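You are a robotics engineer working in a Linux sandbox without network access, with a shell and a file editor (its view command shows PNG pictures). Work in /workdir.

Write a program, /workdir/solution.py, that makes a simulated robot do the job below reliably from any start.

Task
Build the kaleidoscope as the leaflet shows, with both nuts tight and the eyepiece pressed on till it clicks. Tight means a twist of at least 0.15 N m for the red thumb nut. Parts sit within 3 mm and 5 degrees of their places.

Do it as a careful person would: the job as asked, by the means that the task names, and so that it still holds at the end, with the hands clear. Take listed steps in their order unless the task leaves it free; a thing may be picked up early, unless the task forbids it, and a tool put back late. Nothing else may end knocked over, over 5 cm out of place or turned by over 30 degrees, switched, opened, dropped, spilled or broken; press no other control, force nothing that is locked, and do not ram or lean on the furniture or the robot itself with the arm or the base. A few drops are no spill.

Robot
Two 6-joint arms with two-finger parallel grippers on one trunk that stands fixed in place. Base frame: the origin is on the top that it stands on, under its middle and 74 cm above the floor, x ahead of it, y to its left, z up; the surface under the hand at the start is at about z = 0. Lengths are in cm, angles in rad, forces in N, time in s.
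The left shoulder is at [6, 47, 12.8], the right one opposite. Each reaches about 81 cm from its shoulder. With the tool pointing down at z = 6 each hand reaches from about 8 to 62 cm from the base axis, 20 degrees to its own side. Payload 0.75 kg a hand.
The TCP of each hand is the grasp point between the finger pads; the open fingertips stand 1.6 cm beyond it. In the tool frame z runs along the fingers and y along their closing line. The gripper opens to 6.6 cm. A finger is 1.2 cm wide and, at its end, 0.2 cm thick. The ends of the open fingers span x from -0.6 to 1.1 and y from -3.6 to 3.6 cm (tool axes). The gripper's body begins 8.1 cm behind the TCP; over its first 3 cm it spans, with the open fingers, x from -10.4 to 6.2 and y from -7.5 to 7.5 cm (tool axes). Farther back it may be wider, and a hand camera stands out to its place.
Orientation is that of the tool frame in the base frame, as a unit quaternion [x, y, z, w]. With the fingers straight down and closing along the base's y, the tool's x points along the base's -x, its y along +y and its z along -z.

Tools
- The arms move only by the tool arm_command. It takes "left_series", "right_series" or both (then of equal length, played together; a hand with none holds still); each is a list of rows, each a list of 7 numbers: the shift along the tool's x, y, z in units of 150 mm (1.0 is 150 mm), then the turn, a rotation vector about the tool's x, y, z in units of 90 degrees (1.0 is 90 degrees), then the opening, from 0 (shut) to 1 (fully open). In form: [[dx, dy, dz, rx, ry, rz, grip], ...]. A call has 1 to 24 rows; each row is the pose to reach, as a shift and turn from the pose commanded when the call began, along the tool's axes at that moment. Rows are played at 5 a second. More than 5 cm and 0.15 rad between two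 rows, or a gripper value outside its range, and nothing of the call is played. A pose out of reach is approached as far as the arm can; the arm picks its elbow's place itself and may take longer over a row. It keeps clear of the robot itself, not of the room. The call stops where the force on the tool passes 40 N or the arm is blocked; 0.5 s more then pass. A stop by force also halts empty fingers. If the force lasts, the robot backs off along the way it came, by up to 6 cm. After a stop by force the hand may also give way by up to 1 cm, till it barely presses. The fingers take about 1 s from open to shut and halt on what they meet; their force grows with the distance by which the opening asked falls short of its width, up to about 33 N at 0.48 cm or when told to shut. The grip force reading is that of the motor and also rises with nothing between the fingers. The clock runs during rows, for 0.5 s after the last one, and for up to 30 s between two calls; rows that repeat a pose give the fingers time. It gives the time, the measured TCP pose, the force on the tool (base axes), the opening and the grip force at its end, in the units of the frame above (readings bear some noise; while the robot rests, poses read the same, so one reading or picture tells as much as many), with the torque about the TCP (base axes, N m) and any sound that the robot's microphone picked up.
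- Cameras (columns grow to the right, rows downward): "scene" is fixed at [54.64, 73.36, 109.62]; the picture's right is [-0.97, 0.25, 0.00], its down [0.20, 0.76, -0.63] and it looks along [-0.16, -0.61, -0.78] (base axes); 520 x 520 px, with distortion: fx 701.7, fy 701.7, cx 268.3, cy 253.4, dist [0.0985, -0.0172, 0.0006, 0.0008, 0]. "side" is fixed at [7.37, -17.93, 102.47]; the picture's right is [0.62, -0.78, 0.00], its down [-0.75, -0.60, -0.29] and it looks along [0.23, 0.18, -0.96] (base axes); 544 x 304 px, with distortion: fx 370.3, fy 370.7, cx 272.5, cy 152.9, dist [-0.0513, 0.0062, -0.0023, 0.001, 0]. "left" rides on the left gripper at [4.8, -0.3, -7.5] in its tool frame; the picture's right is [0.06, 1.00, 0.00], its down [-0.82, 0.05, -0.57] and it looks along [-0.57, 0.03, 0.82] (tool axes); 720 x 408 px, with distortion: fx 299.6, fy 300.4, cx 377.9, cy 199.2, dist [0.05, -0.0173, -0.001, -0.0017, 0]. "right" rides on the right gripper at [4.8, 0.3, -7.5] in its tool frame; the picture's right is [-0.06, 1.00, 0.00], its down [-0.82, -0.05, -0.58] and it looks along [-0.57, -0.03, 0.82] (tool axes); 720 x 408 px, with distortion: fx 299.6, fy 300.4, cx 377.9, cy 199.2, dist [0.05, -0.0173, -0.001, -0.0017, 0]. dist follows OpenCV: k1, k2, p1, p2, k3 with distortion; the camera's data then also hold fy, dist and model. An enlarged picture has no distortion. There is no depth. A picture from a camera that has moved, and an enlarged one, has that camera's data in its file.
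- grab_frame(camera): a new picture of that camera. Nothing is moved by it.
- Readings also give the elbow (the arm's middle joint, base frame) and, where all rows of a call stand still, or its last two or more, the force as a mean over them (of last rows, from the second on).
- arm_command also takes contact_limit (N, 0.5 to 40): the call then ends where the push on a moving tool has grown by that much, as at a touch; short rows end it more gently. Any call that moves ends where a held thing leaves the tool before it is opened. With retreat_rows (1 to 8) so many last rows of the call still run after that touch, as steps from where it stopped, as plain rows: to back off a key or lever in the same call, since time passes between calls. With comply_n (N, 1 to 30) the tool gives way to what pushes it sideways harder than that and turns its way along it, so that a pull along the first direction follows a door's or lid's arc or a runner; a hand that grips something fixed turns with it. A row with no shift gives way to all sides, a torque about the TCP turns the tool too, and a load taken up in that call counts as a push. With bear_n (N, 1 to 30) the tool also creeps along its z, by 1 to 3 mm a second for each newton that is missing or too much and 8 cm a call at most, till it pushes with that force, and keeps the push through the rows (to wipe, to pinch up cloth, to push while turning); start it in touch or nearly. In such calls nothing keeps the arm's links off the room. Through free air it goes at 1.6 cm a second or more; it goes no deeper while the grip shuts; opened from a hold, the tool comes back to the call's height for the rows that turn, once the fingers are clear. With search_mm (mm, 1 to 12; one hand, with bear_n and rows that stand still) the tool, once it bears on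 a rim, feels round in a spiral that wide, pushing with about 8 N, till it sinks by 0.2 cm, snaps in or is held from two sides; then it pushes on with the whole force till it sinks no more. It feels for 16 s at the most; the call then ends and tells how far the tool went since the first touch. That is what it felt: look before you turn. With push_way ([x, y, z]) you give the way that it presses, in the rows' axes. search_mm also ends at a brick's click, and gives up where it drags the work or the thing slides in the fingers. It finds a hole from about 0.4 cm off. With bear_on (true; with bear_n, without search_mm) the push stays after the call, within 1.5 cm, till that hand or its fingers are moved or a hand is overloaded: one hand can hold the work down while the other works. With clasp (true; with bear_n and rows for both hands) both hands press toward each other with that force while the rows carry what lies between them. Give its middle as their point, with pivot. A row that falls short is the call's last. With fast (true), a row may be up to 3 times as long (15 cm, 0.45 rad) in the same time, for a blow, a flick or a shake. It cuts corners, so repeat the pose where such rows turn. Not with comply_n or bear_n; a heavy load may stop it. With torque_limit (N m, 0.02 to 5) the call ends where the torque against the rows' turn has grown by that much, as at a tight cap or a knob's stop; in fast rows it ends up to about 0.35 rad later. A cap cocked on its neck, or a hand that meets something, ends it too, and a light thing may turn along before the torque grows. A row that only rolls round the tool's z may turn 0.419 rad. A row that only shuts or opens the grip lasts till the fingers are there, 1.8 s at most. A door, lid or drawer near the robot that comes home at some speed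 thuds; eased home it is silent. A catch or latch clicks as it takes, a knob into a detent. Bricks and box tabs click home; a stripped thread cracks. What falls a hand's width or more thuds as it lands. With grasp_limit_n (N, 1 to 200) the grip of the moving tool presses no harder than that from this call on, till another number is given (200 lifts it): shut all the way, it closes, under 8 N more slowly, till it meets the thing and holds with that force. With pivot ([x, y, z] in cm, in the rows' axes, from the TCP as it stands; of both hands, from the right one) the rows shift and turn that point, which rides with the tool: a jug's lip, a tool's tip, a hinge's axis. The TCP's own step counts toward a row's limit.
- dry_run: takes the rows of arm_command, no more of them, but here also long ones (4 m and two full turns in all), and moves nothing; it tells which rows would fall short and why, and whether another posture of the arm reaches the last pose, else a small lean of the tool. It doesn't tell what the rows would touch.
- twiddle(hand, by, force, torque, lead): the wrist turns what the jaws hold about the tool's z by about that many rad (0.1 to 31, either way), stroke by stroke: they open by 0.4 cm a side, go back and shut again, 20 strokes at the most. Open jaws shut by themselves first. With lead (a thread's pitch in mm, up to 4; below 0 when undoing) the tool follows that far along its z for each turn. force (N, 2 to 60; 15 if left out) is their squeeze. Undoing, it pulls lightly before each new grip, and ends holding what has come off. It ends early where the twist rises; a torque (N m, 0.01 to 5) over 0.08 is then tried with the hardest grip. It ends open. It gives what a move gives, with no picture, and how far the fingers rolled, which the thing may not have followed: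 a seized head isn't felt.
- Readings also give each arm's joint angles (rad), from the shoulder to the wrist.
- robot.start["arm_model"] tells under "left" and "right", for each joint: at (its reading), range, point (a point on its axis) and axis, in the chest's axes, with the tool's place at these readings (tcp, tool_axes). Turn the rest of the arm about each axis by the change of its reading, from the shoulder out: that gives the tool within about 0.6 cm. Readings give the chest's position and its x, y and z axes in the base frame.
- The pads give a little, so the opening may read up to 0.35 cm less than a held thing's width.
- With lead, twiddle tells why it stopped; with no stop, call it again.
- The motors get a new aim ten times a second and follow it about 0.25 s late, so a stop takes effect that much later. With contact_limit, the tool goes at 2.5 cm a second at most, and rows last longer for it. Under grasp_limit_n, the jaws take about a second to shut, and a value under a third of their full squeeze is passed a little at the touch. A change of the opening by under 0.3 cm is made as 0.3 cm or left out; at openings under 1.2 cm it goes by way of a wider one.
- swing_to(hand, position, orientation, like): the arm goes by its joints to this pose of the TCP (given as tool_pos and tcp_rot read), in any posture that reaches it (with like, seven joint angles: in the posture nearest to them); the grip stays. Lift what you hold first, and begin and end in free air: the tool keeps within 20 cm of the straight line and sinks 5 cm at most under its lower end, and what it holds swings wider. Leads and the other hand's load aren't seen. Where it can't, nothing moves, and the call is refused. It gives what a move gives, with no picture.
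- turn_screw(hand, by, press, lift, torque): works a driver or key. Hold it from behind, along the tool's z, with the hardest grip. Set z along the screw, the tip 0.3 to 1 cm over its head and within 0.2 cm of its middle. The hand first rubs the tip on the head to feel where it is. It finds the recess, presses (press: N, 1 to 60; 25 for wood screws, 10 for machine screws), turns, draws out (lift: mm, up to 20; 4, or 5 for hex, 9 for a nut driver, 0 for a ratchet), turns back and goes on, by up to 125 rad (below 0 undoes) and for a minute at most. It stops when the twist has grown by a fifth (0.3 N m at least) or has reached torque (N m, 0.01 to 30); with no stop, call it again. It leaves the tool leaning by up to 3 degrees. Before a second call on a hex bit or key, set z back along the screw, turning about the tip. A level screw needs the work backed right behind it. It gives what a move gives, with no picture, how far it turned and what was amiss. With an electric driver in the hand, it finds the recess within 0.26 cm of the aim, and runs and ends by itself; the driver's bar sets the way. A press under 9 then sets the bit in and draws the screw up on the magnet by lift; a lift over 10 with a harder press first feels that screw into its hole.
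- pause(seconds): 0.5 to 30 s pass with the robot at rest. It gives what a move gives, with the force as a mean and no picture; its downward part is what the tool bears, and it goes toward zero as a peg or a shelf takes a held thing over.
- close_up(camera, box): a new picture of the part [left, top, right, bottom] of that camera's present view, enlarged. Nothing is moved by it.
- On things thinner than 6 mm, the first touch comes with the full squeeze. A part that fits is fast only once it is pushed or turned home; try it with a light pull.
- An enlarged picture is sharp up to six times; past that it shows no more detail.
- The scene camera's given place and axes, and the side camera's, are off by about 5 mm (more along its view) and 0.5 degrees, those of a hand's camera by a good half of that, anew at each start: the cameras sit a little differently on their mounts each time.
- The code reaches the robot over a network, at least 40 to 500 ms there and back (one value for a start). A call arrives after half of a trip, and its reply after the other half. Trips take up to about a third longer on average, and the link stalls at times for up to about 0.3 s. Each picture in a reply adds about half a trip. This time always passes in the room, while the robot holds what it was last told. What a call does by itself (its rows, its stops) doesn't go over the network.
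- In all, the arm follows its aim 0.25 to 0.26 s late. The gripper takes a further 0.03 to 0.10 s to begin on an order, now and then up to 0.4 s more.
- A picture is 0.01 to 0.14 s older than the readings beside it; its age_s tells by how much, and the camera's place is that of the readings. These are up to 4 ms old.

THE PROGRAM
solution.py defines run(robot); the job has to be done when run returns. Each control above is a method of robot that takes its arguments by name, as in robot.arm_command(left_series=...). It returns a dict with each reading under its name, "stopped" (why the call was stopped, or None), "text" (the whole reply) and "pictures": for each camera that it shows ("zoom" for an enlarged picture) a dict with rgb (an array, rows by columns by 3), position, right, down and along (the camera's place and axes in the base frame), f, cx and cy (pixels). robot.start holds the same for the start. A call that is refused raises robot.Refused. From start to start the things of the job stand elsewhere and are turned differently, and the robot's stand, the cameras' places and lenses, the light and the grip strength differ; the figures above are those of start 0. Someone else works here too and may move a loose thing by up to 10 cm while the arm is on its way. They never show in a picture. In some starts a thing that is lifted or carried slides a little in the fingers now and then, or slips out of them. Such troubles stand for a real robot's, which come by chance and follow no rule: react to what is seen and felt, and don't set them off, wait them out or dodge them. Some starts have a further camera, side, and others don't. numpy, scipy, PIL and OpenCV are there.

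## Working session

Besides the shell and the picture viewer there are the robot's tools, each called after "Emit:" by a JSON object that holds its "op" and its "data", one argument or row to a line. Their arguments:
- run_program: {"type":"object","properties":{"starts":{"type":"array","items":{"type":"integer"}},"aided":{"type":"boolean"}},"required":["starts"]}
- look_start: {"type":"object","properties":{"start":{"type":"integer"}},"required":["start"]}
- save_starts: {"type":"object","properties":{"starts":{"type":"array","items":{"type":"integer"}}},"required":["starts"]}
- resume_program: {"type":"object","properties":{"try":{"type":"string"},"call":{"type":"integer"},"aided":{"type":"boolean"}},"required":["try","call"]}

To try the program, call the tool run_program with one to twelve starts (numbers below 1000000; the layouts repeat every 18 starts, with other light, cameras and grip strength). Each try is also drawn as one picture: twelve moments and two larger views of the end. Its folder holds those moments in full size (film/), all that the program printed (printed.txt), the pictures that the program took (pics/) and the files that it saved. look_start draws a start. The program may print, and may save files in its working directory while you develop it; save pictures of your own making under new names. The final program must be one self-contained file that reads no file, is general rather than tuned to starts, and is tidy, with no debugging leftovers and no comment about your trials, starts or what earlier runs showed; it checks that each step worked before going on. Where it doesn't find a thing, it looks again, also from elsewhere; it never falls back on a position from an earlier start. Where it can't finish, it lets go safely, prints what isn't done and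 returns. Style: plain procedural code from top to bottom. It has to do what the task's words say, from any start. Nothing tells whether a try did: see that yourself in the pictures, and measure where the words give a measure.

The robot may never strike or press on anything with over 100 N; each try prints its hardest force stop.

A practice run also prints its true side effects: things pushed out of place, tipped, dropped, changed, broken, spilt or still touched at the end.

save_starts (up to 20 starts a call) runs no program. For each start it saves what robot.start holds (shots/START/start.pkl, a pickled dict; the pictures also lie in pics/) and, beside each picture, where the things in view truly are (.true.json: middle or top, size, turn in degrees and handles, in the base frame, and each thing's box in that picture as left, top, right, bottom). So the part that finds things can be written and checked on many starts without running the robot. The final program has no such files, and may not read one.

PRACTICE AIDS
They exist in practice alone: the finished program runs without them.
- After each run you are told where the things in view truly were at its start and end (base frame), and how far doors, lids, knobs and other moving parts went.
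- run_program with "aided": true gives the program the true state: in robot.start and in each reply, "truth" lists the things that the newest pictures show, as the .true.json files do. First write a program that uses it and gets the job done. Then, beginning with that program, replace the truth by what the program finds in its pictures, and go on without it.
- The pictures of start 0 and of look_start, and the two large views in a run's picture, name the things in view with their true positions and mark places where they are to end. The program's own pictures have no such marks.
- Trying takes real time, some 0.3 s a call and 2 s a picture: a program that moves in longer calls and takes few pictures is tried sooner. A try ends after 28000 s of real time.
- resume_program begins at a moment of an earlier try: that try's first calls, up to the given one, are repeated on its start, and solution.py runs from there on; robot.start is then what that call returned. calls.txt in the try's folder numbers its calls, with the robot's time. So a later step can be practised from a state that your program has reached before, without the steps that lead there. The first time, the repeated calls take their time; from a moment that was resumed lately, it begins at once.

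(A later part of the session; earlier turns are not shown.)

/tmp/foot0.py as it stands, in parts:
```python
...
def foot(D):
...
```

Emit:
{"op": "run_program", "data": {
  "starts": [900,901,902,903,904,905,906,907,908,909,910,911]
}}

```text
start 900: the program ran to its end; ended at 1217 s after 680 calls; force stops 0; side effects: none; picture: runs/037_start900/film.png
truly, at the start (base frame, cm): kaleidoscope foot middle [34.0, -7.3, 6.8], turned -75.0 degrees; round mirror middle [27.9, 18.6, 2.0], turned 133.0 degrees; black spacer middle [29.2, 28.2, 0.9], turned -79.0 degrees; blue glass wheel middle [38.8, 16.0, 2.0], turned -91.0 degrees; orange glass wheel middle [22.5, -27.9, 2.0], turned -57.0 degrees; wooden arm middle [46.9, -16.1, 1.7], turned -91.0 degrees; brass tube middle [53.7, -29.3, 6.4], turned -91.0 degrees; mirror prism middle [47.6, 4.9, 6.9], turned -91.0 degrees; red thumb nut middle [21.6, 26.3, 1.2], turned 90.0 degrees; red thumb nut middle [41.0, -21.6, 1.9], turned -37.0 degrees; black eyepiece middle [47.9, 15.4, 2.2], turned 178.0 degrees; kaleidoscope board middle [47.5, -3.1, 1.6], turned -91.0 degrees; kaleidoscope leaflet middle [62.2, -3.3, 14.3], turned -91.0 degrees; blue glass block middle [27.5, 37.8, 1.1], turned 75.0 degrees; blue glass block middle [35.8, 37.7, 1.1], turned -100.0 degrees
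truly, at the end (base frame, cm): kaleidoscope foot middle [33.7, -7.9, 6.8], turned -76.0 degrees; round mirror middle [33.7, -8.1, 3.9], turned -92.0 degrees; black spacer middle [32.7, -4.1, 4.5], turned 132.0 degrees; blue glass wheel middle [32.7, -4.1, 6.4], turned -95.0 degrees; orange glass wheel middle [32.7, -4.1, 8.4], turned -43.0 degrees; wooden arm middle [34.5, -11.0, 10.9], turned -76.0 degrees; brass tube middle [33.7, -8.1, 13.8], turned -31.0 degrees; mirror prism middle [33.7, -8.1, 14.6], turned -151.0 degrees; red thumb nut middle [32.7, -4.1, 10.4], turned -135.0 degrees; red thumb nut middle [35.4, -14.5, 12.5], turned 22.0 degrees; black eyepiece middle [33.7, -8.1, 20.4], turned 87.0 degrees; blue glass block middle [27.5, 37.8, 1.1], turned 75.0 degrees; blue glass block middle [35.8, 37.7, 1.1], turned -100.0 degrees; white glass block middle [44.8, 38.3, 1.1], turned -105.0 degrees; green glass block middle [27.2, 49.3, 1.1], turned -15.0 degrees; blue glass block middle [35.6, 48.5, 1.1], turned -30.0 degrees
The kaleidoscope is built.

start 901: the program ran to its end; ended at 1240 s after 670 calls; force stops 0; side effects: none; picture: runs/037_start901/film.png
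truly, at the start (base frame, cm): kaleidoscope foot middle [36.0, -4.0, 6.8], turned -90.0 degrees; round mirror middle [21.7, -5.4, 1.7], turned -34.0 degrees; black spacer middle [29.2, 23.1, 1.9], turned -153.0 degrees; blue glass wheel middle [38.5, 15.0, 2.0], turned -90.0 degrees; orange glass wheel middle [30.0, -23.0, 2.0], turned -90.0 degrees; wooden arm middle [34.5, -32.9, 1.7], turned 4.0 degrees; brass tube middle [47.2, -24.0, 6.4], turned 94.0 degrees; mirror prism middle [47.5, 4.0, 6.9], turned -90.0 degrees; red thumb nut middle [20.3, -12.9, 1.2], turned -88.0 degrees; red thumb nut middle [21.4, 16.7, 1.2], turned 104.0 degrees; black eyepiece middle [48.2, 15.7, 2.2], turned 165.0 degrees; kaleidoscope board middle [47.5, -4.0, 1.6], turned -90.0 degrees; kaleidoscope leaflet middle [62.2, -4.0, 14.3], turned -90.0 degrees; blue glass block middle [27.5, 32.8, 1.1], turned 75.0 degrees; blue glass block middle [35.8, 32.7, 1.1], turned -100.0 degrees; white glass block middle [44.8, 33.3, 1.1], turned -105.0 degrees
truly, at the end (base frame, cm): kaleidoscope foot middle [35.8, -3.7, 6.8], turned -90.0 degrees; round mirror middle [35.9, -3.8, 3.9], turned -122.0 degrees; black spacer middle [35.8, 0.4, 4.5], turned 116.0 degrees; blue glass wheel middle [35.9, 0.3, 6.4], turned 28.0 degrees; orange glass wheel middle [35.9, 0.3, 8.4], turned 150.0 degrees; wooden arm middle [35.8, -6.9, 10.9], turned -90.0 degrees; brass tube middle [35.8, -3.9, 13.8], turned 124.0 degrees; mirror prism middle [35.8, -3.9, 14.6], turned -84.0 degrees; red thumb nut middle [35.8, -10.5, 12.5], turned 82.0 degrees; red thumb nut middle [35.9, 0.3, 10.4], turned -8.0 degrees; black eyepiece middle [35.8, -3.9, 20.4], turned 75.0 degrees; blue glass block middle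 [27.5, 32.8, 1.1], turned 75.0 degrees; blue glass block middle [35.8, 32.7, 1.1], turned -100.0 degrees; white glass block middle [44.8, 33.3, 1.1], turned -105.0 degrees; green glass block middle [27.2, 44.3, 1.1], turned -15.0 degrees; blue glass block middle [35.6, 43.5, 1.1], turned -30.0 degrees
The kaleidoscope is built.

start 902: the program ran to its end; ended at 1262 s after 718 calls; force stops 1, the hardest at 40 N; side effects: none; picture: runs/037_start902/film.png
truly, at the start (base frame, cm): kaleidoscope foot middle [35.8, -3.7, 6.8], turned -91.0 degrees; round mirror middle [21.3, 14.3, 1.5], turned -12.0 degrees; black spacer middle [29.7, 16.2, 1.9], turned 111.0 degrees; blue glass wheel middle [42.2, 14.6, 2.0], turned -164.0 degrees; orange glass wheel middle [26.2, -30.3, 2.0], turned -104.0 degrees; wooden arm middle [46.6, -16.9, 1.7], turned -91.0 degrees; brass tube middle [37.7, -24.7, 6.4], turned 108.0 degrees; mirror prism middle [47.4, 4.1, 6.9], turned -91.0 degrees; red thumb nut middle [29.1, 10.2, 1.9], turned -127.0 degrees; red thumb nut middle [19.8, 9.0, 1.2], turned 88.0 degrees; black eyepiece middle [23.0, 22.8, 2.2], turned 98.0 degrees; kaleidoscope board middle [47.3, -3.9, 1.6], turned -91.0 degrees; blue glass block middle [35.8, 32.7, 1.1], turned -100.0 degrees; blue glass block middle [27.5, 32.8, 1.1], turned 75.0 degrees; white glass block middle [44.8, 33.3, 1.1], turned -105.0 degrees; kaleidoscope leaflet middle [62.0, -4.1, 14.3], turned -91.0 degrees
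truly, at the end (base frame, cm): kaleidoscope foot middle [35.3, -2.4, 6.8], turned -93.0 degrees; round mirror middle [35.3, -2.7, 3.9], turned 91.0 degrees; blue glass wheel middle [35.5, 1.5, 6.4], turned 154.0 degrees; orange glass wheel middle [35.5, 1.5, 8.4], turned 42.0 degrees; wooden arm middle [35.1, -5.6, 10.9], turned -94.0 degrees; brass tube middle [35.3, -2.7, 13.8], turned 132.0 degrees; mirror prism middle [35.3, -2.7, 14.6], turned -90.0 degrees; red thumb nut middle [34.9, -9.2, 12.5], turned -102.0 degrees; red thumb nut middle [35.5, 1.6, 10.4], turned 3.0 degrees; black eyepiece middle [35.3, -2.7, 20.4], turned -116.0 degrees; blue glass block middle [27.5, 32.8, 1.1], turned 75.0 degrees; blue glass block middle [35.8, 32.7, 1.1], turned -100.0 degrees; white glass block middle [44.8, 33.3, 1.1], turned -105.0 degrees; green glass block middle [27.2, 44.3, 1.1], turned -15.0 degrees; blue glass block middle [35.6, 43.5, 1.1], turned -30.0 degrees; kaleidoscope board middle [47.3, -3.9, 1.6], turned -91.0 degrees
The kaleidoscope is built.

start 903: the program ran to its end; ended at 1246 s after 680 calls; force stops 0; side effects: none; picture: runs/037_start903/film.png
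truly, at the start (base frame, cm): kaleidoscope foot middle [36.0, -9.6, 6.8], turned -90.0 degrees; round mirror middle [23.6, 19.4, 2.0], turned -46.0 degrees; black spacer middle [25.2, 13.8, 1.9], turned -113.0 degrees; blue glass wheel middle [38.6, 9.4, 2.0], turned -90.0 degrees; orange glass wheel middle [29.9, -28.6, 2.0], turned -90.0 degrees; wooden arm middle [47.1, -18.3, 1.7], turned 92.0 degrees; brass tube middle [36.2, -39.4, 6.4], turned 27.0 degrees; mirror prism middle [47.5, -1.7, 6.9], turned -90.0 degrees; red thumb nut middle [27.1, 8.0, 1.9], turned -136.0 degrees; red thumb nut middle [44.5, -34.2, 1.9], turned -148.0 degrees; black eyepiece middle [31.6, 19.1, 2.2], turned 170.0 degrees; blue glass block middle [35.8, 27.7, 1.1], turned -100.0 degrees; blue glass block middle [27.5, 27.8, 1.1], turned 75.0 degrees; white glass block middle [44.8, 28.3, 1.1], turned -105.0 degrees; kaleidoscope board middle [47.5, -9.7, 1.6], turned -90.0 degrees; kaleidoscope leaflet middle [62.2, -9.8, 14.3], turned -90.0 degrees
truly, at the end (base frame, cm): kaleidoscope foot middle [35.7, -10.0, 6.8], turned -92.0 degrees; round mirror middle [35.8, -10.2, 3.9], turned 100.0 degrees; black spacer middle [35.9, -6.0, 4.5], turned -113.0 degrees; blue glass wheel middle [35.8, -6.0, 6.4], turned -108.0 degrees; orange glass wheel middle [35.9, -6.0, 8.4], turned -77.0 degrees; wooden arm middle [35.7, -13.2, 10.9], turned -92.0 degrees; brass tube middle [35.8, -10.2, 13.8], turned 70.0 degrees; mirror prism middle [35.8, -10.2, 14.6], turned -77.0 degrees; red thumb nut middle [35.9, -6.0, 10.4], turned -156.0 degrees; red thumb nut middle [35.5, -16.8, 12.5], turned -97.0 degrees; black eyepiece middle [35.8, -10.2, 20.4], turned 64.0 degrees; blue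 glass block middle [27.5, 27.8, 1.1], turned 75.0 degrees; blue glass block middle [35.8, 27.7, 1.1], turned -100.0 degrees; white glass block middle [44.8, 28.3, 1.1], turned -105.0 degrees; blue glass block middle [35.6, 38.5, 1.1], turned -30.0 degrees; green glass block middle [27.2, 39.3, 1.1], turned -15.0 degrees
The kaleidoscope is built.

start 904: the program ran to its end; ended at 1391 s after 700 calls; force stops 0; side effects: none; picture: runs/037_start904/film.png
truly, at the start (base frame, cm): kaleidoscope foot middle [36.0, 1.0, 6.8], turned -90.0 degrees; round mirror middle [27.5, 16.0, 2.0], turned -90.0 degrees; black spacer middle [24.8, 28.7, 1.9], turned 85.0 degrees; blue glass wheel middle [38.5, 20.0, 2.0], turned -90.0 degrees; orange glass wheel middle [29.8, -25.7, 2.0], turned 147.0 degrees; wooden arm middle [47.0, -12.0, 1.7], turned -90.0 degrees; brass tube middle [46.9, -2.4, 6.4], turned 84.0 degrees; mirror prism middle [47.5, 9.0, 6.9], turned -90.0 degrees; red thumb nut middle [20.4, -0.8, 1.2], turned -67.0 degrees; red thumb nut middle [21.0, 15.9, 1.2], turned 75.0 degrees; black eyepiece middle [56.4, 29.8, 2.2], turned 80.0 degrees; kaleidoscope board middle [47.5, 1.0, 1.6], turned -90.0 degrees; blue glass block middle [35.8, 37.7, 1.1], turned -100.0 degrees; blue glass block middle [27.5, 37.8, 1.1], turned 75.0 degrees; white glass block middle [44.8, 38.3, 1.1], turned -105.0 degrees; kaleidoscope leaflet middle [62.2, 1.0, 14.3], turned -90.0 degrees
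truly, at the end (base frame, cm): kaleidoscope foot middle [35.5, 1.1, 6.8], turned -90.0 degrees; round mirror middle [35.6, 0.8, 3.9], turned -120.0 degrees; black spacer middle [35.5, 5.1, 4.5], turned 70.0 degrees; blue glass wheel middle [35.5, 5.1, 6.4], turned -105.0 degrees; orange glass wheel middle [35.5, 5.1, 8.4], turned -179.0 degrees; wooden arm middle [35.6, -2.1, 10.9], turned -90.0 degrees; brass tube middle [35.5, 0.9, 13.8], turned 99.0 degrees; mirror prism middle [35.5, 1.0, 14.6], turned -105.0 degrees; red thumb nut middle [35.5, 5.1, 10.4], turned 91.0 degrees; red thumb nut middle [35.6, -5.7, 12.5], turned -53.0 degrees; black eyepiece middle [35.5, 0.9, 20.4], turned 37.0 degrees; blue glass block middle [27.5, 37.8, 1.1], turned 75.0 degrees; blue glass block middle [35.8, 37.7, 1.1], turned -100.0 degrees; white glass block middle [44.8, 38.3, 1.1], turned -105.0 degrees; green glass block middle [27.2, 49.3, 1.1], turned -15.0 degrees; blue glass block middle [35.6, 48.5, 1.1], turned -30.0 degrees
The kaleidoscope is built.

start 905: the program ran to its end; ended at 1235 s after 688 calls; force stops 0; side effects: none; picture: runs/037_start905/film.png
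truly, at the start (base frame, cm): kaleidoscope foot middle [31.0, 1.0, 6.8], turned -90.0 degrees; round mirror middle [27.8, 29.4, 2.0], turned 91.0 degrees; black spacer middle [16.4, 11.9, 0.9], turned 131.0 degrees; blue glass wheel middle [39.1, 25.3, 2.0], turned 176.0 degrees; orange glass wheel middle [18.4, -20.3, 2.0], turned -153.0 degrees; wooden arm middle [42.0, -12.0, 1.7], turned -90.0 degrees; brass tube middle [32.2, -40.9, 2.0], turned 167.0 degrees; mirror prism middle [42.5, 9.0, 6.9], turned -90.0 degrees; red thumb nut middle [40.9, 1.4, 1.9], turned -166.0 degrees; red thumb nut middle [17.8, 4.2, 1.9], turned 168.0 degrees; black eyepiece middle [21.9, 22.3, 2.2], turned 168.0 degrees; kaleidoscope board middle [42.5, 1.0, 1.6], turned -90.0 degrees; kaleidoscope leaflet middle [57.2, 1.0, 14.3], turned -90.0 degrees; blue glass block middle [30.8, 37.7, 1.1], turned -100.0 degrees; white glass block middle [39.8, 38.3, 1.1], turned -105.0 degrees; blue glass block middle [22.5, 37.8, 1.1], turned 75.0 degrees
truly, at the end (base frame, cm): kaleidoscope foot middle [30.5, 0.9, 6.8], turned -91.0 degrees; round mirror middle [30.5, 0.7, 3.9], turned 47.0 degrees; black spacer middle [30.7, 4.8, 4.5], turned 70.0 degrees; blue glass wheel middle [30.6, 4.9, 6.4], turned 115.0 degrees; orange glass wheel middle [30.6, 4.8, 8.4], turned 11.0 degrees; wooden arm middle [30.4, -2.4, 10.9], turned -91.0 degrees; brass tube middle [30.5, 0.7, 13.8], turned -16.0 degrees; mirror prism middle [30.5, 0.7, 14.6], turned -109.0 degrees; red thumb nut middle [30.6, 4.9, 10.4], turned 134.0 degrees; red thumb nut middle [30.4, -5.9, 12.5], turned 133.0 degrees; black eyepiece middle [30.5, 0.7, 20.4], turned 164.0 degrees; blue glass block middle [22.5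, 37.8, 1.1], turned 75.0 degrees; blue glass block middle [30.8, 37.7, 1.1], turned -100.0 degrees; white glass block middle [39.8, 38.3, 1.1], turned -105.0 degrees; green glass block middle [22.2, 49.3, 1.1], turned -15.0 degrees; blue glass block middle [30.6, 48.5, 1.1], turned -30.0 degrees
The kaleidoscope is built.

start 906: the program ran to its end; ended at 1086 s after 648 calls; force stops 0; side effects: none; picture: runs/037_start906/film.png
truly, at the start (base frame, cm): kaleidoscope foot middle [29.7, -4.0, 6.8], turned -90.0 degrees; round mirror middle [35.6, 24.7, 2.0], turned -42.0 degrees; black spacer middle [18.4, 16.4, 1.9], turned 169.0 degrees; blue glass wheel middle [32.2, 15.0, 2.0], turned -90.0 degrees; orange glass wheel middle [21.1, -25.9, 2.0], turned 161.0 degrees; wooden arm middle [40.7, -17.0, 1.7], turned -90.0 degrees; brass tube middle [45.7, -33.5, 6.4], turned 77.0 degrees; mirror prism middle [41.2, 4.0, 6.9], turned -90.0 degrees; red thumb nut middle [32.3, -29.0, 1.9], turned 2.0 degrees; red thumb nut middle [32.7, -17.3, 1.9], turned -54.0 degrees; black eyepiece middle [47.2, 22.6, 2.2], turned -145.0 degrees; kaleidoscope board middle [41.2, -4.0, 1.6], turned -90.0 degrees; kaleidoscope leaflet middle [55.9, -4.0, 14.3], turned -90.0 degrees; blue glass block middle [30.8, 32.7, 1.1], turned -100.0 degrees; white glass block middle [39.8, 33.3, 1.1], turned -105.0 degrees; blue glass block middle [22.5, 32.8, 1.1], turned 75.0 degrees
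truly, at the end (base frame, cm): kaleidoscope foot middle [28.5, -5.1, 6.8], turned -89.0 degrees; round mirror middle [28.5, -5.3, 3.9], turned -71.0 degrees; black spacer middle [28.5, -1.1, 4.5], turned -173.0 degrees; blue glass wheel middle [28.4, -1.1, 6.4], turned -104.0 degrees; orange glass wheel middle [28.5, -1.1, 8.4], turned 163.0 degrees; wooden arm middle [28.5, -8.3, 10.9], turned -89.0 degrees; brass tube middle [28.5, -5.3, 13.8], turned 124.0 degrees; mirror prism middle [28.6, -5.3, 14.6], turned -86.0 degrees; red thumb nut middle [28.4, -1.1, 10.4], turned 36.0 degrees; red thumb nut middle [28.6, -11.9, 12.5], turned -104.0 degrees; black eyepiece middle [28.5, -5.3, 20.4], turned -97.0 degrees; blue glass block middle [22.5, 32.8, 1.1], turned 75.0 degrees; blue glass block middle [30.8, 32.7, 1.1], turned -100.0 degrees; white glass block middle [39.8, 33.3, 1.1], turned -105.0 degrees; green glass block middle [22.2, 44.3, 1.1], turned -15.0 degrees; blue glass block middle [30.6, 43.5, 1.1], turned -30.0 degrees
The kaleidoscope is built.

start 907: the program ran to its end; ended at 1313 s after 751 calls; force stops 0; side effects: none; picture: runs/037_start907/film.png
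truly, at the start (base frame, cm): kaleidoscope foot middle [29.9, -5.6, 6.8], turned 116.0 degrees; round mirror middle [48.8, 8.7, 2.0], turned 86.0 degrees; black spacer middle [46.8, 20.6, 1.9], turned -2.0 degrees; blue glass wheel middle [36.9, 13.4, 2.0], turned -5.0 degrees; orange glass wheel middle [31.4, -30.4, 2.0], turned 4.0 degrees; wooden arm middle [46.7, -17.1, 1.7], turned -90.0 degrees; brass tube middle [50.5, -46.3, 2.0], turned 1.0 degrees; mirror prism middle [47.3, 3.9, 6.9], turned -90.0 degrees; red thumb nut middle [37.3, 24.1, 1.9], turned -86.0 degrees; red thumb nut middle [25.3, 10.7, 1.9], turned 116.0 degrees; black eyepiece middle [27.2, 24.9, 2.2], turned 92.0 degrees; kaleidoscope board middle [47.2, -4.1, 1.6], turned -90.0 degrees; blue glass block middle [35.8, 32.7, 1.1], turned -100.0 degrees; blue glass block middle [27.5, 32.8, 1.1], turned 75.0 degrees; white glass block middle [44.8, 33.3, 1.1], turned -105.0 degrees; kaleidoscope leaflet middle [61.9, -4.1, 14.3], turned -90.0 degrees
truly, at the end (base frame, cm): kaleidoscope foot middle [29.7, -5.0, 6.8], turned 114.0 degrees; round mirror middle [29.6, -4.7, 3.9], turned 96.0 degrees; blue glass wheel middle [31.3, -8.6, 6.4], turned 25.0 degrees; orange glass wheel middle [31.3, -8.6, 8.4], turned 75.0 degrees; wooden arm middle [28.3, -2.1, 10.9], turned 114.0 degrees; brass tube middle [29.5, -4.9, 13.8], turned 172.0 degrees; mirror prism middle [29.5, -4.9, 14.6], turned -140.0 degrees; red thumb nut middle [31.3, -8.6, 10.4], turned 3.0 degrees; red thumb nut middle [26.9, 1.2, 12.5], turned 86.0 degrees; black eyepiece middle [29.5, -4.9, 20.4], turned -141.0 degrees; blue glass block middle [27.5, 32.8, 1.1], turned 75.0 degrees; blue glass block middle [35.8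, 32.7, 1.1], turned -100.0 degrees; green glass block middle [27.2, 44.3, 1.1], turned -15.0 degrees; white glass block middle [44.8, 33.3, 1.1], turned -105.0 degrees; blue glass block middle [44.0, 43.2, 1.1], turned -80.0 degrees; kaleidoscope board middle [47.3, -4.1, 1.6], turned -90.0 degrees
The kaleidoscope is built.

start 908: the program ran to its end; ended at 1167 s after 682 calls; force stops 0; side effects: none; picture: runs/037_start908/film.png
truly, at the start (base frame, cm): kaleidoscope foot middle [36.0, -9.0, 6.8], turned -90.0 degrees; round mirror middle [27.5, -23.3, 2.0], turned 71.0 degrees; black spacer middle [30.2, 21.9, 0.9], turned -85.0 degrees; blue glass wheel middle [38.5, 10.0, 2.0], turned -90.0 degrees; orange glass wheel middle [30.5, -38.7, 2.0], turned 12.0 degrees; wooden arm middle [47.0, -22.0, 1.7], turned -90.0 degrees; brass tube middle [44.5, -51.1, 2.0], turned -165.0 degrees; mirror prism middle [47.5, -1.0, 6.9], turned -90.0 degrees; red thumb nut middle [40.4, 20.8, 1.9], turned 23.0 degrees; red thumb nut middle [38.6, -25.5, 1.9], turned 8.0 degrees; black eyepiece middle [48.0, 16.5, 2.2], turned -90.0 degrees; blue glass block middle [35.8, 27.7, 1.1], turned -100.0 degrees; blue glass block middle [27.5, 27.8, 1.1], turned 75.0 degrees; white glass block middle [44.8, 28.3, 1.1], turned -105.0 degrees; kaleidoscope board middle [47.5, -9.0, 1.6], turned -90.0 degrees; kaleidoscope leaflet middle [62.2, -9.0, 14.3], turned -90.0 degrees
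truly, at the end (base frame, cm): kaleidoscope foot middle [35.3, -9.3, 6.8], turned -90.0 degrees; round mirror middle [35.3, -9.5, 3.9], turned -62.0 degrees; black spacer middle [35.3, -5.3, 4.5], turned 155.0 degrees; blue glass wheel middle [35.3, -5.3, 6.4], turned 107.0 degrees; orange glass wheel middle [35.3, -5.3, 8.4], turned 58.0 degrees; wooden arm middle [35.4, -12.5, 10.9], turned -90.0 degrees; brass tube middle [35.4, -9.5, 13.8], turned -177.0 degrees; mirror prism middle [35.4, -9.6, 14.6], turned -90.0 degrees; red thumb nut middle [35.3, -5.3, 10.4], turned -15.0 degrees; red thumb nut middle [35.4, -16.1, 12.5], turned -12.0 degrees; black eyepiece middle [35.4, -9.5, 20.4], turned 165.0 degrees; blue glass block middle [27.5, 27.8, 1.1], turned 75.0 degrees; blue glass block middle [35.8, 27.7, 1.1], turned -100.0 degrees; white glass block middle [44.8, 28.3, 1.1], turned -105.0 degrees; green glass block middle [27.2, 39.3, 1.1], turned -15.0 degrees; blue glass block middle [35.6, 38.5, 1.1], turned -30.0 degrees
The kaleidoscope is built.

start 909: the program ran to its end; ended at 1165 s after 686 calls; force stops 0; side effects: none; picture: runs/037_start909/film.png
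truly, at the start (base frame, cm): kaleidoscope foot middle [31.0, 1.0, 6.8], turned -90.0 degrees; round mirror middle [19.0, 11.7, 2.0], turned -163.0 degrees; black spacer middle [15.3, 27.9, 0.9], turned 90.0 degrees; blue glass wheel middle [34.5, 19.5, 2.0], turned -172.0 degrees; orange glass wheel middle [23.4, -26.9, 2.0], turned -77.0 degrees; wooden arm middle [42.0, -12.0, 1.7], turned -90.0 degrees; brass tube middle [35.0, -21.3, 6.4], turned -59.0 degrees; mirror prism middle [42.5, 9.0, 6.9], turned -90.0 degrees; red thumb nut middle [16.0, 1.7, 1.2], turned 91.0 degrees; red thumb nut middle [16.3, -3.3, 1.2], turned -112.0 degrees; black eyepiece middle [41.1, 30.1, 2.2], turned -147.0 degrees; kaleidoscope board middle [42.5, 1.0, 1.6], turned -90.0 degrees; kaleidoscope leaflet middle [57.2, 1.0, 14.3], turned -90.0 degrees; blue glass block middle [30.8, 37.7, 1.1], turned -100.0 degrees; white glass block middle [39.8, 38.3, 1.1], turned -105.0 degrees; blue glass block middle [22.5, 37.8, 1.1], turned 75.0 degrees
truly, at the end (base frame, cm): kaleidoscope foot middle [30.9, 0.8, 6.8], turned -92.0 degrees; round mirror middle [30.9, 0.6, 3.9], turned -177.0 degrees; black spacer middle [31.1, 4.8, 4.5], turned -107.0 degrees; blue glass wheel middle [31.0, 4.8, 6.4], turned -180.0 degrees; orange glass wheel middle [31.1, 4.8, 8.4], turned -64.0 degrees; wooden arm middle [30.7, -2.4, 10.9], turned -92.0 degrees; brass tube middle [30.8, 0.5, 13.8], turned -47.0 degrees; mirror prism middle [30.8, 0.6, 14.6], turned -107.0 degrees; red thumb nut middle [31.1, 4.8, 10.4], turned -159.0 degrees; red thumb nut middle [30.6, -6.0, 12.5], turned 44.0 degrees; black eyepiece middle [30.8, 0.5, 20.4], turned -176.0 degrees; blue glass block middle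 [22.5, 37.8, 1.1], turned 75.0 degrees; blue glass block middle [30.8, 37.7, 1.1], turned -100.0 degrees; white glass block middle [39.8, 38.3, 1.1], turned -105.0 degrees; green glass block middle [22.2, 49.3, 1.1], turned -15.0 degrees; blue glass block middle [30.6, 48.5, 1.1], turned -30.0 degrees
The kaleidoscope is built.

start 910: the program ran to its end; ended at 1141 s after 678 calls; force stops 0; side effects: none; picture: runs/037_start910/film.png
truly, at the start (base frame, cm): kaleidoscope foot middle [28.0, -1.0, 6.8], turned -87.0 degrees; round mirror middle [37.9, 2.4, 2.0], turned 84.0 degrees; black spacer middle [39.8, 12.6, 1.9], turned -150.0 degrees; blue glass wheel middle [29.5, 18.1, 2.0], turned -87.0 degrees; orange glass wheel middle [17.2, -26.3, 2.0], turned -157.0 degrees; wooden arm middle [39.7, -13.4, 1.7], turned -87.0 degrees; brass tube middle [44.3, -26.1, 6.4], turned -54.0 degrees; mirror prism middle [39.1, 7.6, 6.9], turned -87.0 degrees; red thumb nut middle [40.6, 18.3, 1.9], turned 94.0 degrees; red thumb nut middle [31.7, -28.3, 1.9], turned -153.0 degrees; black eyepiece middle [43.4, 27.9, 2.2], turned -156.0 degrees; kaleidoscope board middle [39.5, -0.4, 1.6], turned -87.0 degrees; kaleidoscope leaflet middle [54.2, 0.5, 14.3], turned -87.0 degrees; blue glass block middle [30.8, 37.7, 1.1], turned -100.0 degrees; white glass block middle [39.8, 38.3, 1.1], turned -105.0 degrees; blue glass block middle [22.5, 37.8, 1.1], turned 75.0 degrees
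truly, at the end (base frame, cm): kaleidoscope foot middle [27.5, -0.7, 6.8], turned -88.0 degrees; round mirror middle [27.6, -0.8, 3.9], turned -172.0 degrees; black spacer middle [27.4, 3.2, 4.5], turned 151.0 degrees; blue glass wheel middle [27.4, 3.3, 6.4], turned -103.0 degrees; orange glass wheel middle [27.4, 3.2, 8.4], turned -161.0 degrees; wooden arm middle [27.6, -3.9, 10.9], turned -88.0 degrees; brass tube middle [27.5, -1.0, 13.8], turned -22.0 degrees; mirror prism middle [27.5, -0.9, 14.6], turned -104.0 degrees; red thumb nut middle [27.4, 3.3, 10.4], turned 171.0 degrees; red thumb nut middle [27.8, -7.5, 12.5], turned -133.0 degrees; black eyepiece middle [27.5, -1.0, 20.4], turned 161.0 degrees; blue glass block middle [22.5, 37.8, 1.1], turned 75.0 degrees; blue glass block middle [30.8, 37.7, 1.1], turned -100.0 degrees; white glass block middle [39.8, 38.3, 1.1], turned -105.0 degrees; green glass block middle [22.2, 49.3, 1.1], turned -15.0 degrees; blue glass block middle [30.6, 48.5, 1.1], turned -30.0 degrees
The kaleidoscope is built.

start 911: the program ran to its end; ended at 1224 s after 684 calls; force stops 0; side effects: none; picture: runs/037_start911/film.png
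truly, at the start (base frame, cm): kaleidoscope foot middle [29.9, 0.5, 6.8], turned -89.0 degrees; round mirror middle [17.1, 11.9, 2.0], turned 17.0 degrees; black spacer middle [27.9, 29.1, 1.9], turned 65.0 degrees; blue glass wheel middle [29.2, 18.0, 2.0], turned 85.0 degrees; orange glass wheel middle [21.2, -25.2, 2.0], turned -61.0 degrees; wooden arm middle [41.3, -12.3, 1.7], turned -89.0 degrees; brass tube middle [45.8, -28.7, 6.4], turned -15.0 degrees; mirror prism middle [41.2, 8.8, 6.9], turned -89.0 degrees; red thumb nut middle [17.2, 1.3, 1.9], turned -165.0 degrees; red thumb nut middle [16.8, 17.5, 1.9], turned 168.0 degrees; black eyepiece middle [43.0, 30.1, 2.2], turned -22.0 degrees; kaleidoscope board middle [41.4, 0.8, 1.6], turned -89.0 degrees; blue glass block middle [30.8, 37.7, 1.1], turned -100.0 degrees; kaleidoscope leaflet middle [56.1, 1.1, 14.3], turned -89.0 degrees; white glass block middle [39.8, 38.3, 1.1], turned -105.0 degrees; blue glass block middle [22.5, 37.8, 1.1], turned 75.0 degrees
truly, at the end (base frame, cm): kaleidoscope foot middle [29.7, 0.8, 6.8], turned -90.0 degrees; round mirror middle [29.6, 0.6, 3.9], turned 1.0 degrees; blue glass wheel middle [29.7, 4.8, 6.4], turned 70.0 degrees; orange glass wheel middle [29.7, 4.8, 8.4], turned -61.0 degrees; wooden arm middle [29.7, -2.4, 10.9], turned -90.0 degrees; brass tube middle [29.6, 0.6, 13.8], turned 15.0 degrees; mirror prism middle [29.6, 0.6, 14.6], turned -108.0 degrees; red thumb nut middle [29.7, 4.8, 10.4], turned -166.0 degrees; red thumb nut middle [29.7, -6.0, 12.5], turned 164.0 degrees; black eyepiece middle [29.6, 0.6, 20.4], turned -52.0 degrees; blue glass block middle [22.5, 37.8, 1.1], turned 75.0 degrees; blue glass block middle [30.8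, 37.7, 1.1], turned -100.0 degrees; white glass block middle [39.8, 38.3, 1.1], turned -105.0 degrees; green glass block middle [22.2, 49.3, 1.1], turned -15.0 degrees; blue glass block middle [30.6, 48.5, 1.1], turned -30.0 degrees; blue glass block middle [39.0, 48.2, 1.1], turned -80.0 degrees
The kaleidoscope is built.
```

```bash
cd /workdir && md5sum solution.py && ls runs/037_start902 && cat runs/037_start902/printed.txt | head; for s in 900 901 902 903 904 905 906 907 908 909 910 911; do echo -n "$s: "; grep -i -c "thud" runs/037_start$s/calls.txt; done; head -5 runs/037_start902/calls.txt | cut -c1-250; ls runs/037_start902/film; ls runs/037_start902/pics | tail -5
```

```text
4e1765c705c7a644d8e7e49d4c4a30a8  solution.py
calls.txt
film
film.png
pics
printed.txt
solution.py
The kaleidoscope is built.
900: 0
901: 0
902: 0
903: 0
904: 0
905: 0
906: 0
907: 0
908: 0
909: 0
910: 0
911: 0
1 0.8 s swing_to
2 4.4 s arm_command
3 4.5 s grab_frame
4 5.4 s swing_to
5 9.0 s arm_command
00_0s.png
01_39s.png
02_88s.png
03_140s.png
04_209s.png
05_291s.png
06_459s.png
07_622s.png
08_767s.png
09_897s.png
10_1112s.png
11_1262s.png
755_zoom.png
762_zoom.json
762_zoom.png
763_zoom.json
763_zoom.png
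```

View /workdir/runs/037_start902/film.png

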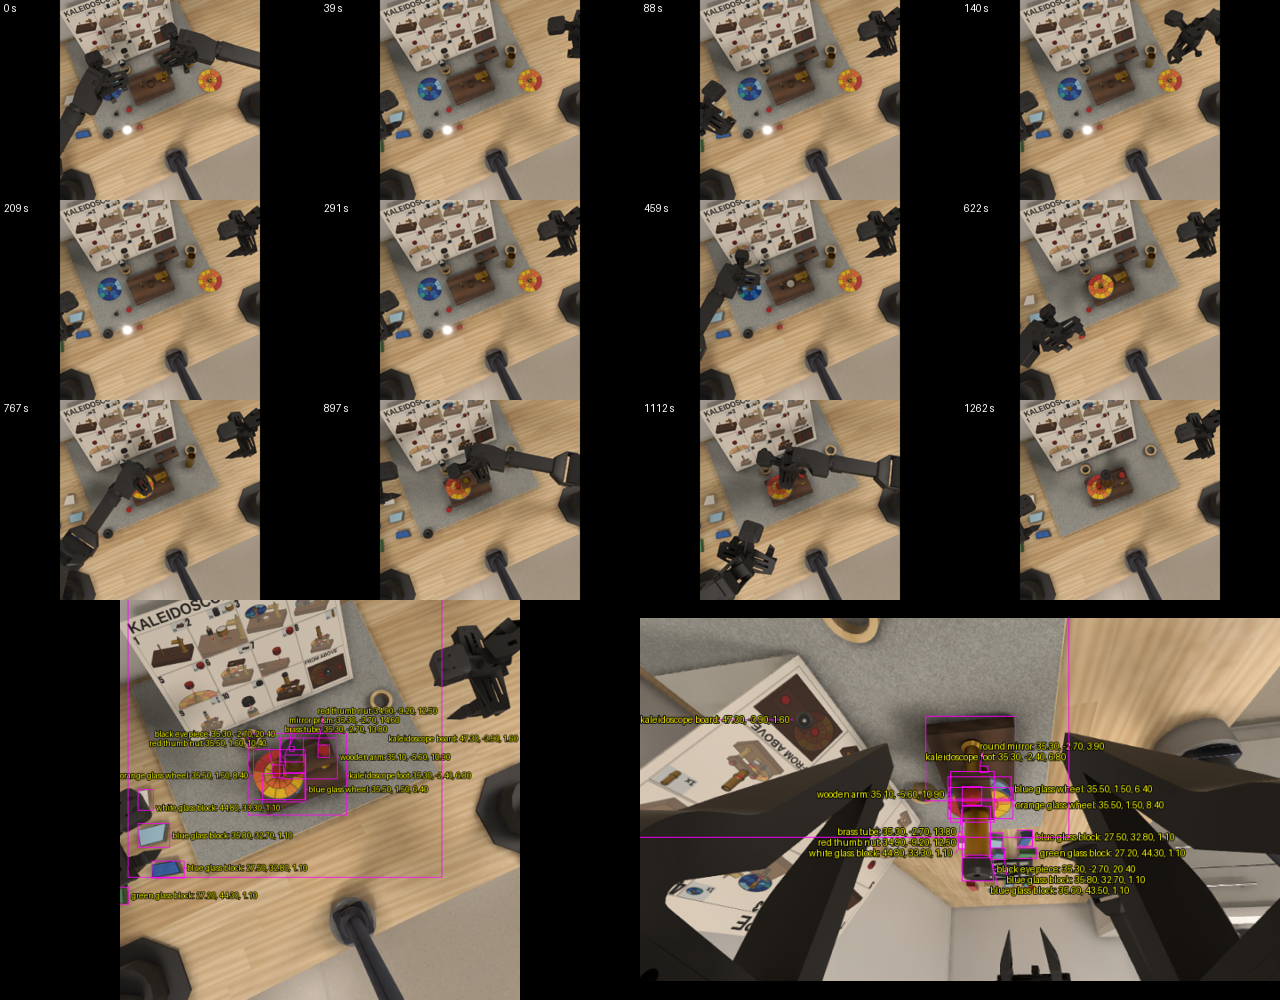

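```bash
cd /workdir && cat > /tmp/meas.py <<'EOF'
import numpy as np
# start: foot(x,y,yaw), mirror, blue, orange, arm(x,y,yaw), tube, prism, nutA, nutB, eye
D = {
900: [(33.7,-7.9,-76),(33.7,-8.1),(32.7,-4.1),(32.7,-4.1),(34.5,-11.0,-76),(33.7,-8.1),(33.7,-8.1),(32.7,-4.1),(35.4,-14.5),(33.7,-8.1)],
901: [(35.8,-3.7,-90),(35.9,-3.8),(35.9,0.3),(35.9,0.3),(35.8,-6.9,-90),(35.8,-3.9),(35.8,-3.9),(35.9,0.3),(35.8,-10.5),(35.8,-3.9)],
902: [(35.3,-2.4,-93),(35.3,-2.7),(35.5,1.5),(35.5,1.5),(35.1,-5.6,-94),(35.3,-2.7),(35.3,-2.7),(35.5,1.6),(34.9,-9.2),(35.3,-2.7)],
903: [(35.7,-10.0,-92),(35.8,-10.2),(35.8,-6.0),(35.9,-6.0),(35.7,-13.2,-92),(35.8,-10.2),(35.8,-10.2),(35.9,-6.0),(35.5,-16.8),(35.8,-10.2)],
904: [(35.5,1.1,-90),(35.6,0.8),(35.5,5.1),(35.5,5.1),(35.6,-2.1,-90),(35.5,0.9),(35.5,1.0),(35.5,5.1),(35.6,-5.7),(35.5,0.9)],
905: [(30.5,0.9,-91),(30.5,0.7),(30.6,4.9),(30.6,4.8),(30.4,-2.4,-91),(30.5,0.7),(30.5,0.7),(30.6,4.9),(30.4,-5.9),(30.5,0.7)],
906: [(28.5,-5.1,-89),(28.5,-5.3),(28.4,-1.1),(28.5,-1.1),(28.5,-8.3,-89),(28.5,-5.3),(28.6,-5.3),(28.4,-1.1),(28.6,-11.9),(28.5,-5.3)],
907: [(29.7,-5.0,114),(29.6,-4.7),(31.3,-8.6),(31.3,-8.6),(28.3,-2.1,114),(29.5,-4.9),(29.5,-4.9),(31.3,-8.6),(26.9,1.2),(29.5,-4.9)],
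908: [(35.3,-9.3,-90),(35.3,-9.5),(35.3,-5.3),(35.3,-5.3),(35.4,-12.5,-90),(35.4,-9.5),(35.4,-9.6),(35.3,-5.3),(35.4,-16.1),(35.4,-9.5)],
909: [(30.9,0.8,-92),(30.9,0.6),(31.0,4.8),(31.1,4.8),(30.7,-2.4,-92),(30.8,0.5),(30.8,0.6),(31.1,4.8),(30.6,-6.0),(30.8,0.5)],
910: [(27.5,-0.7,-88),(27.6,-0.8),(27.4,3.3),(27.4,3.2),(27.6,-3.9,-88),(27.5,-1.0),(27.5,-0.9),(27.4,3.3),(27.8,-7.5),(27.5,-1.0)],
911: [(29.7,0.8,-90),(29.6,0.6),(29.7,4.8),(29.7,4.8),(29.7,-2.4,-90),(29.6,0.6),(29.6,0.6),(29.7,4.8),(29.7,-6.0),(29.6,0.6)],
}
want = [0.2,-4,-4,3.2,0.2,0.2,-4,6.8,0.2]
for s,r in D.items():
    f=np.array(r[0][:2]); a=np.radians(r[0][2]); u=np.array([np.cos(a),np.sin(a)])
    e=[np.linalg.norm(np.array(p[:2])-f-w*u) for p,w in zip(r[1:],want)]
    print(s,'worst mm %.1f'%(10*max(e)),'arm yaw',r[4][2]-r[0][2])
EOF
./py /tmp/meas.py; grep -n -i "torque\|TIGHT" solution.py | cut -c1-150
```

```text
900 worst mm 0.9 arm yaw 0
901 worst mm 1.4 arm yaw 0
902 worst mm 1.0 arm yaw -1
903 worst mm 1.1 arm yaw 0
904 worst mm 1.4 arm yaw 0
905 worst mm 1.1 arm yaw 0
906 worst mm 1.0 arm yaw 0
907 worst mm 1.4 arm yaw 0
908 worst mm 1.4 arm yaw 0
909 worst mm 1.4 arm yaw 0
910 worst mm 1.4 arm yaw 0
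911 worst mm 1.0 arm yaw 0
702:    """The torque (N m) that the arm's own weight puts on each joint."""
1256:    """The firm grips of a part, and the awkward ones for a tight place: by its very top or from end to end."""
1387:def plan_move(job, name, tight=False):
1390:    choice = firm + awkward * tight
1405:    return move if move or tight else plan_move(job, name, True)
1844:    """Presses on the held nut and turns it in small steps. Tells whether the wrist bears the twist of a tight one."""
1846:    return any(roll(job, hand, 0.05, x=0.3)[hand + "_ft_torque"][2] > 0.25 for _ in range(16))
1867:    grip and wrings the nut tight.
1875:    arm, under, snug, tight, away = job.arms[hand], ["arm"] * (name == "post nut"), False, False, True
1891:        tight = snug and grips_it(job, hand) and wring(job, hand)
1892:        if tight or not grips_it(job, hand):
1896:        snug = bool(roll(job, hand, 2.8 - arm.joints[5], stride, x, torque_limit=0.2)["stopped"])
1901:    return is_seated(job, hand, name) and tight and height_over_seat(job, name) < 0.2
1968:    """One step of the leaflet: the part is seated, then a nut is tightened and the eyepiece pressed home."""
```

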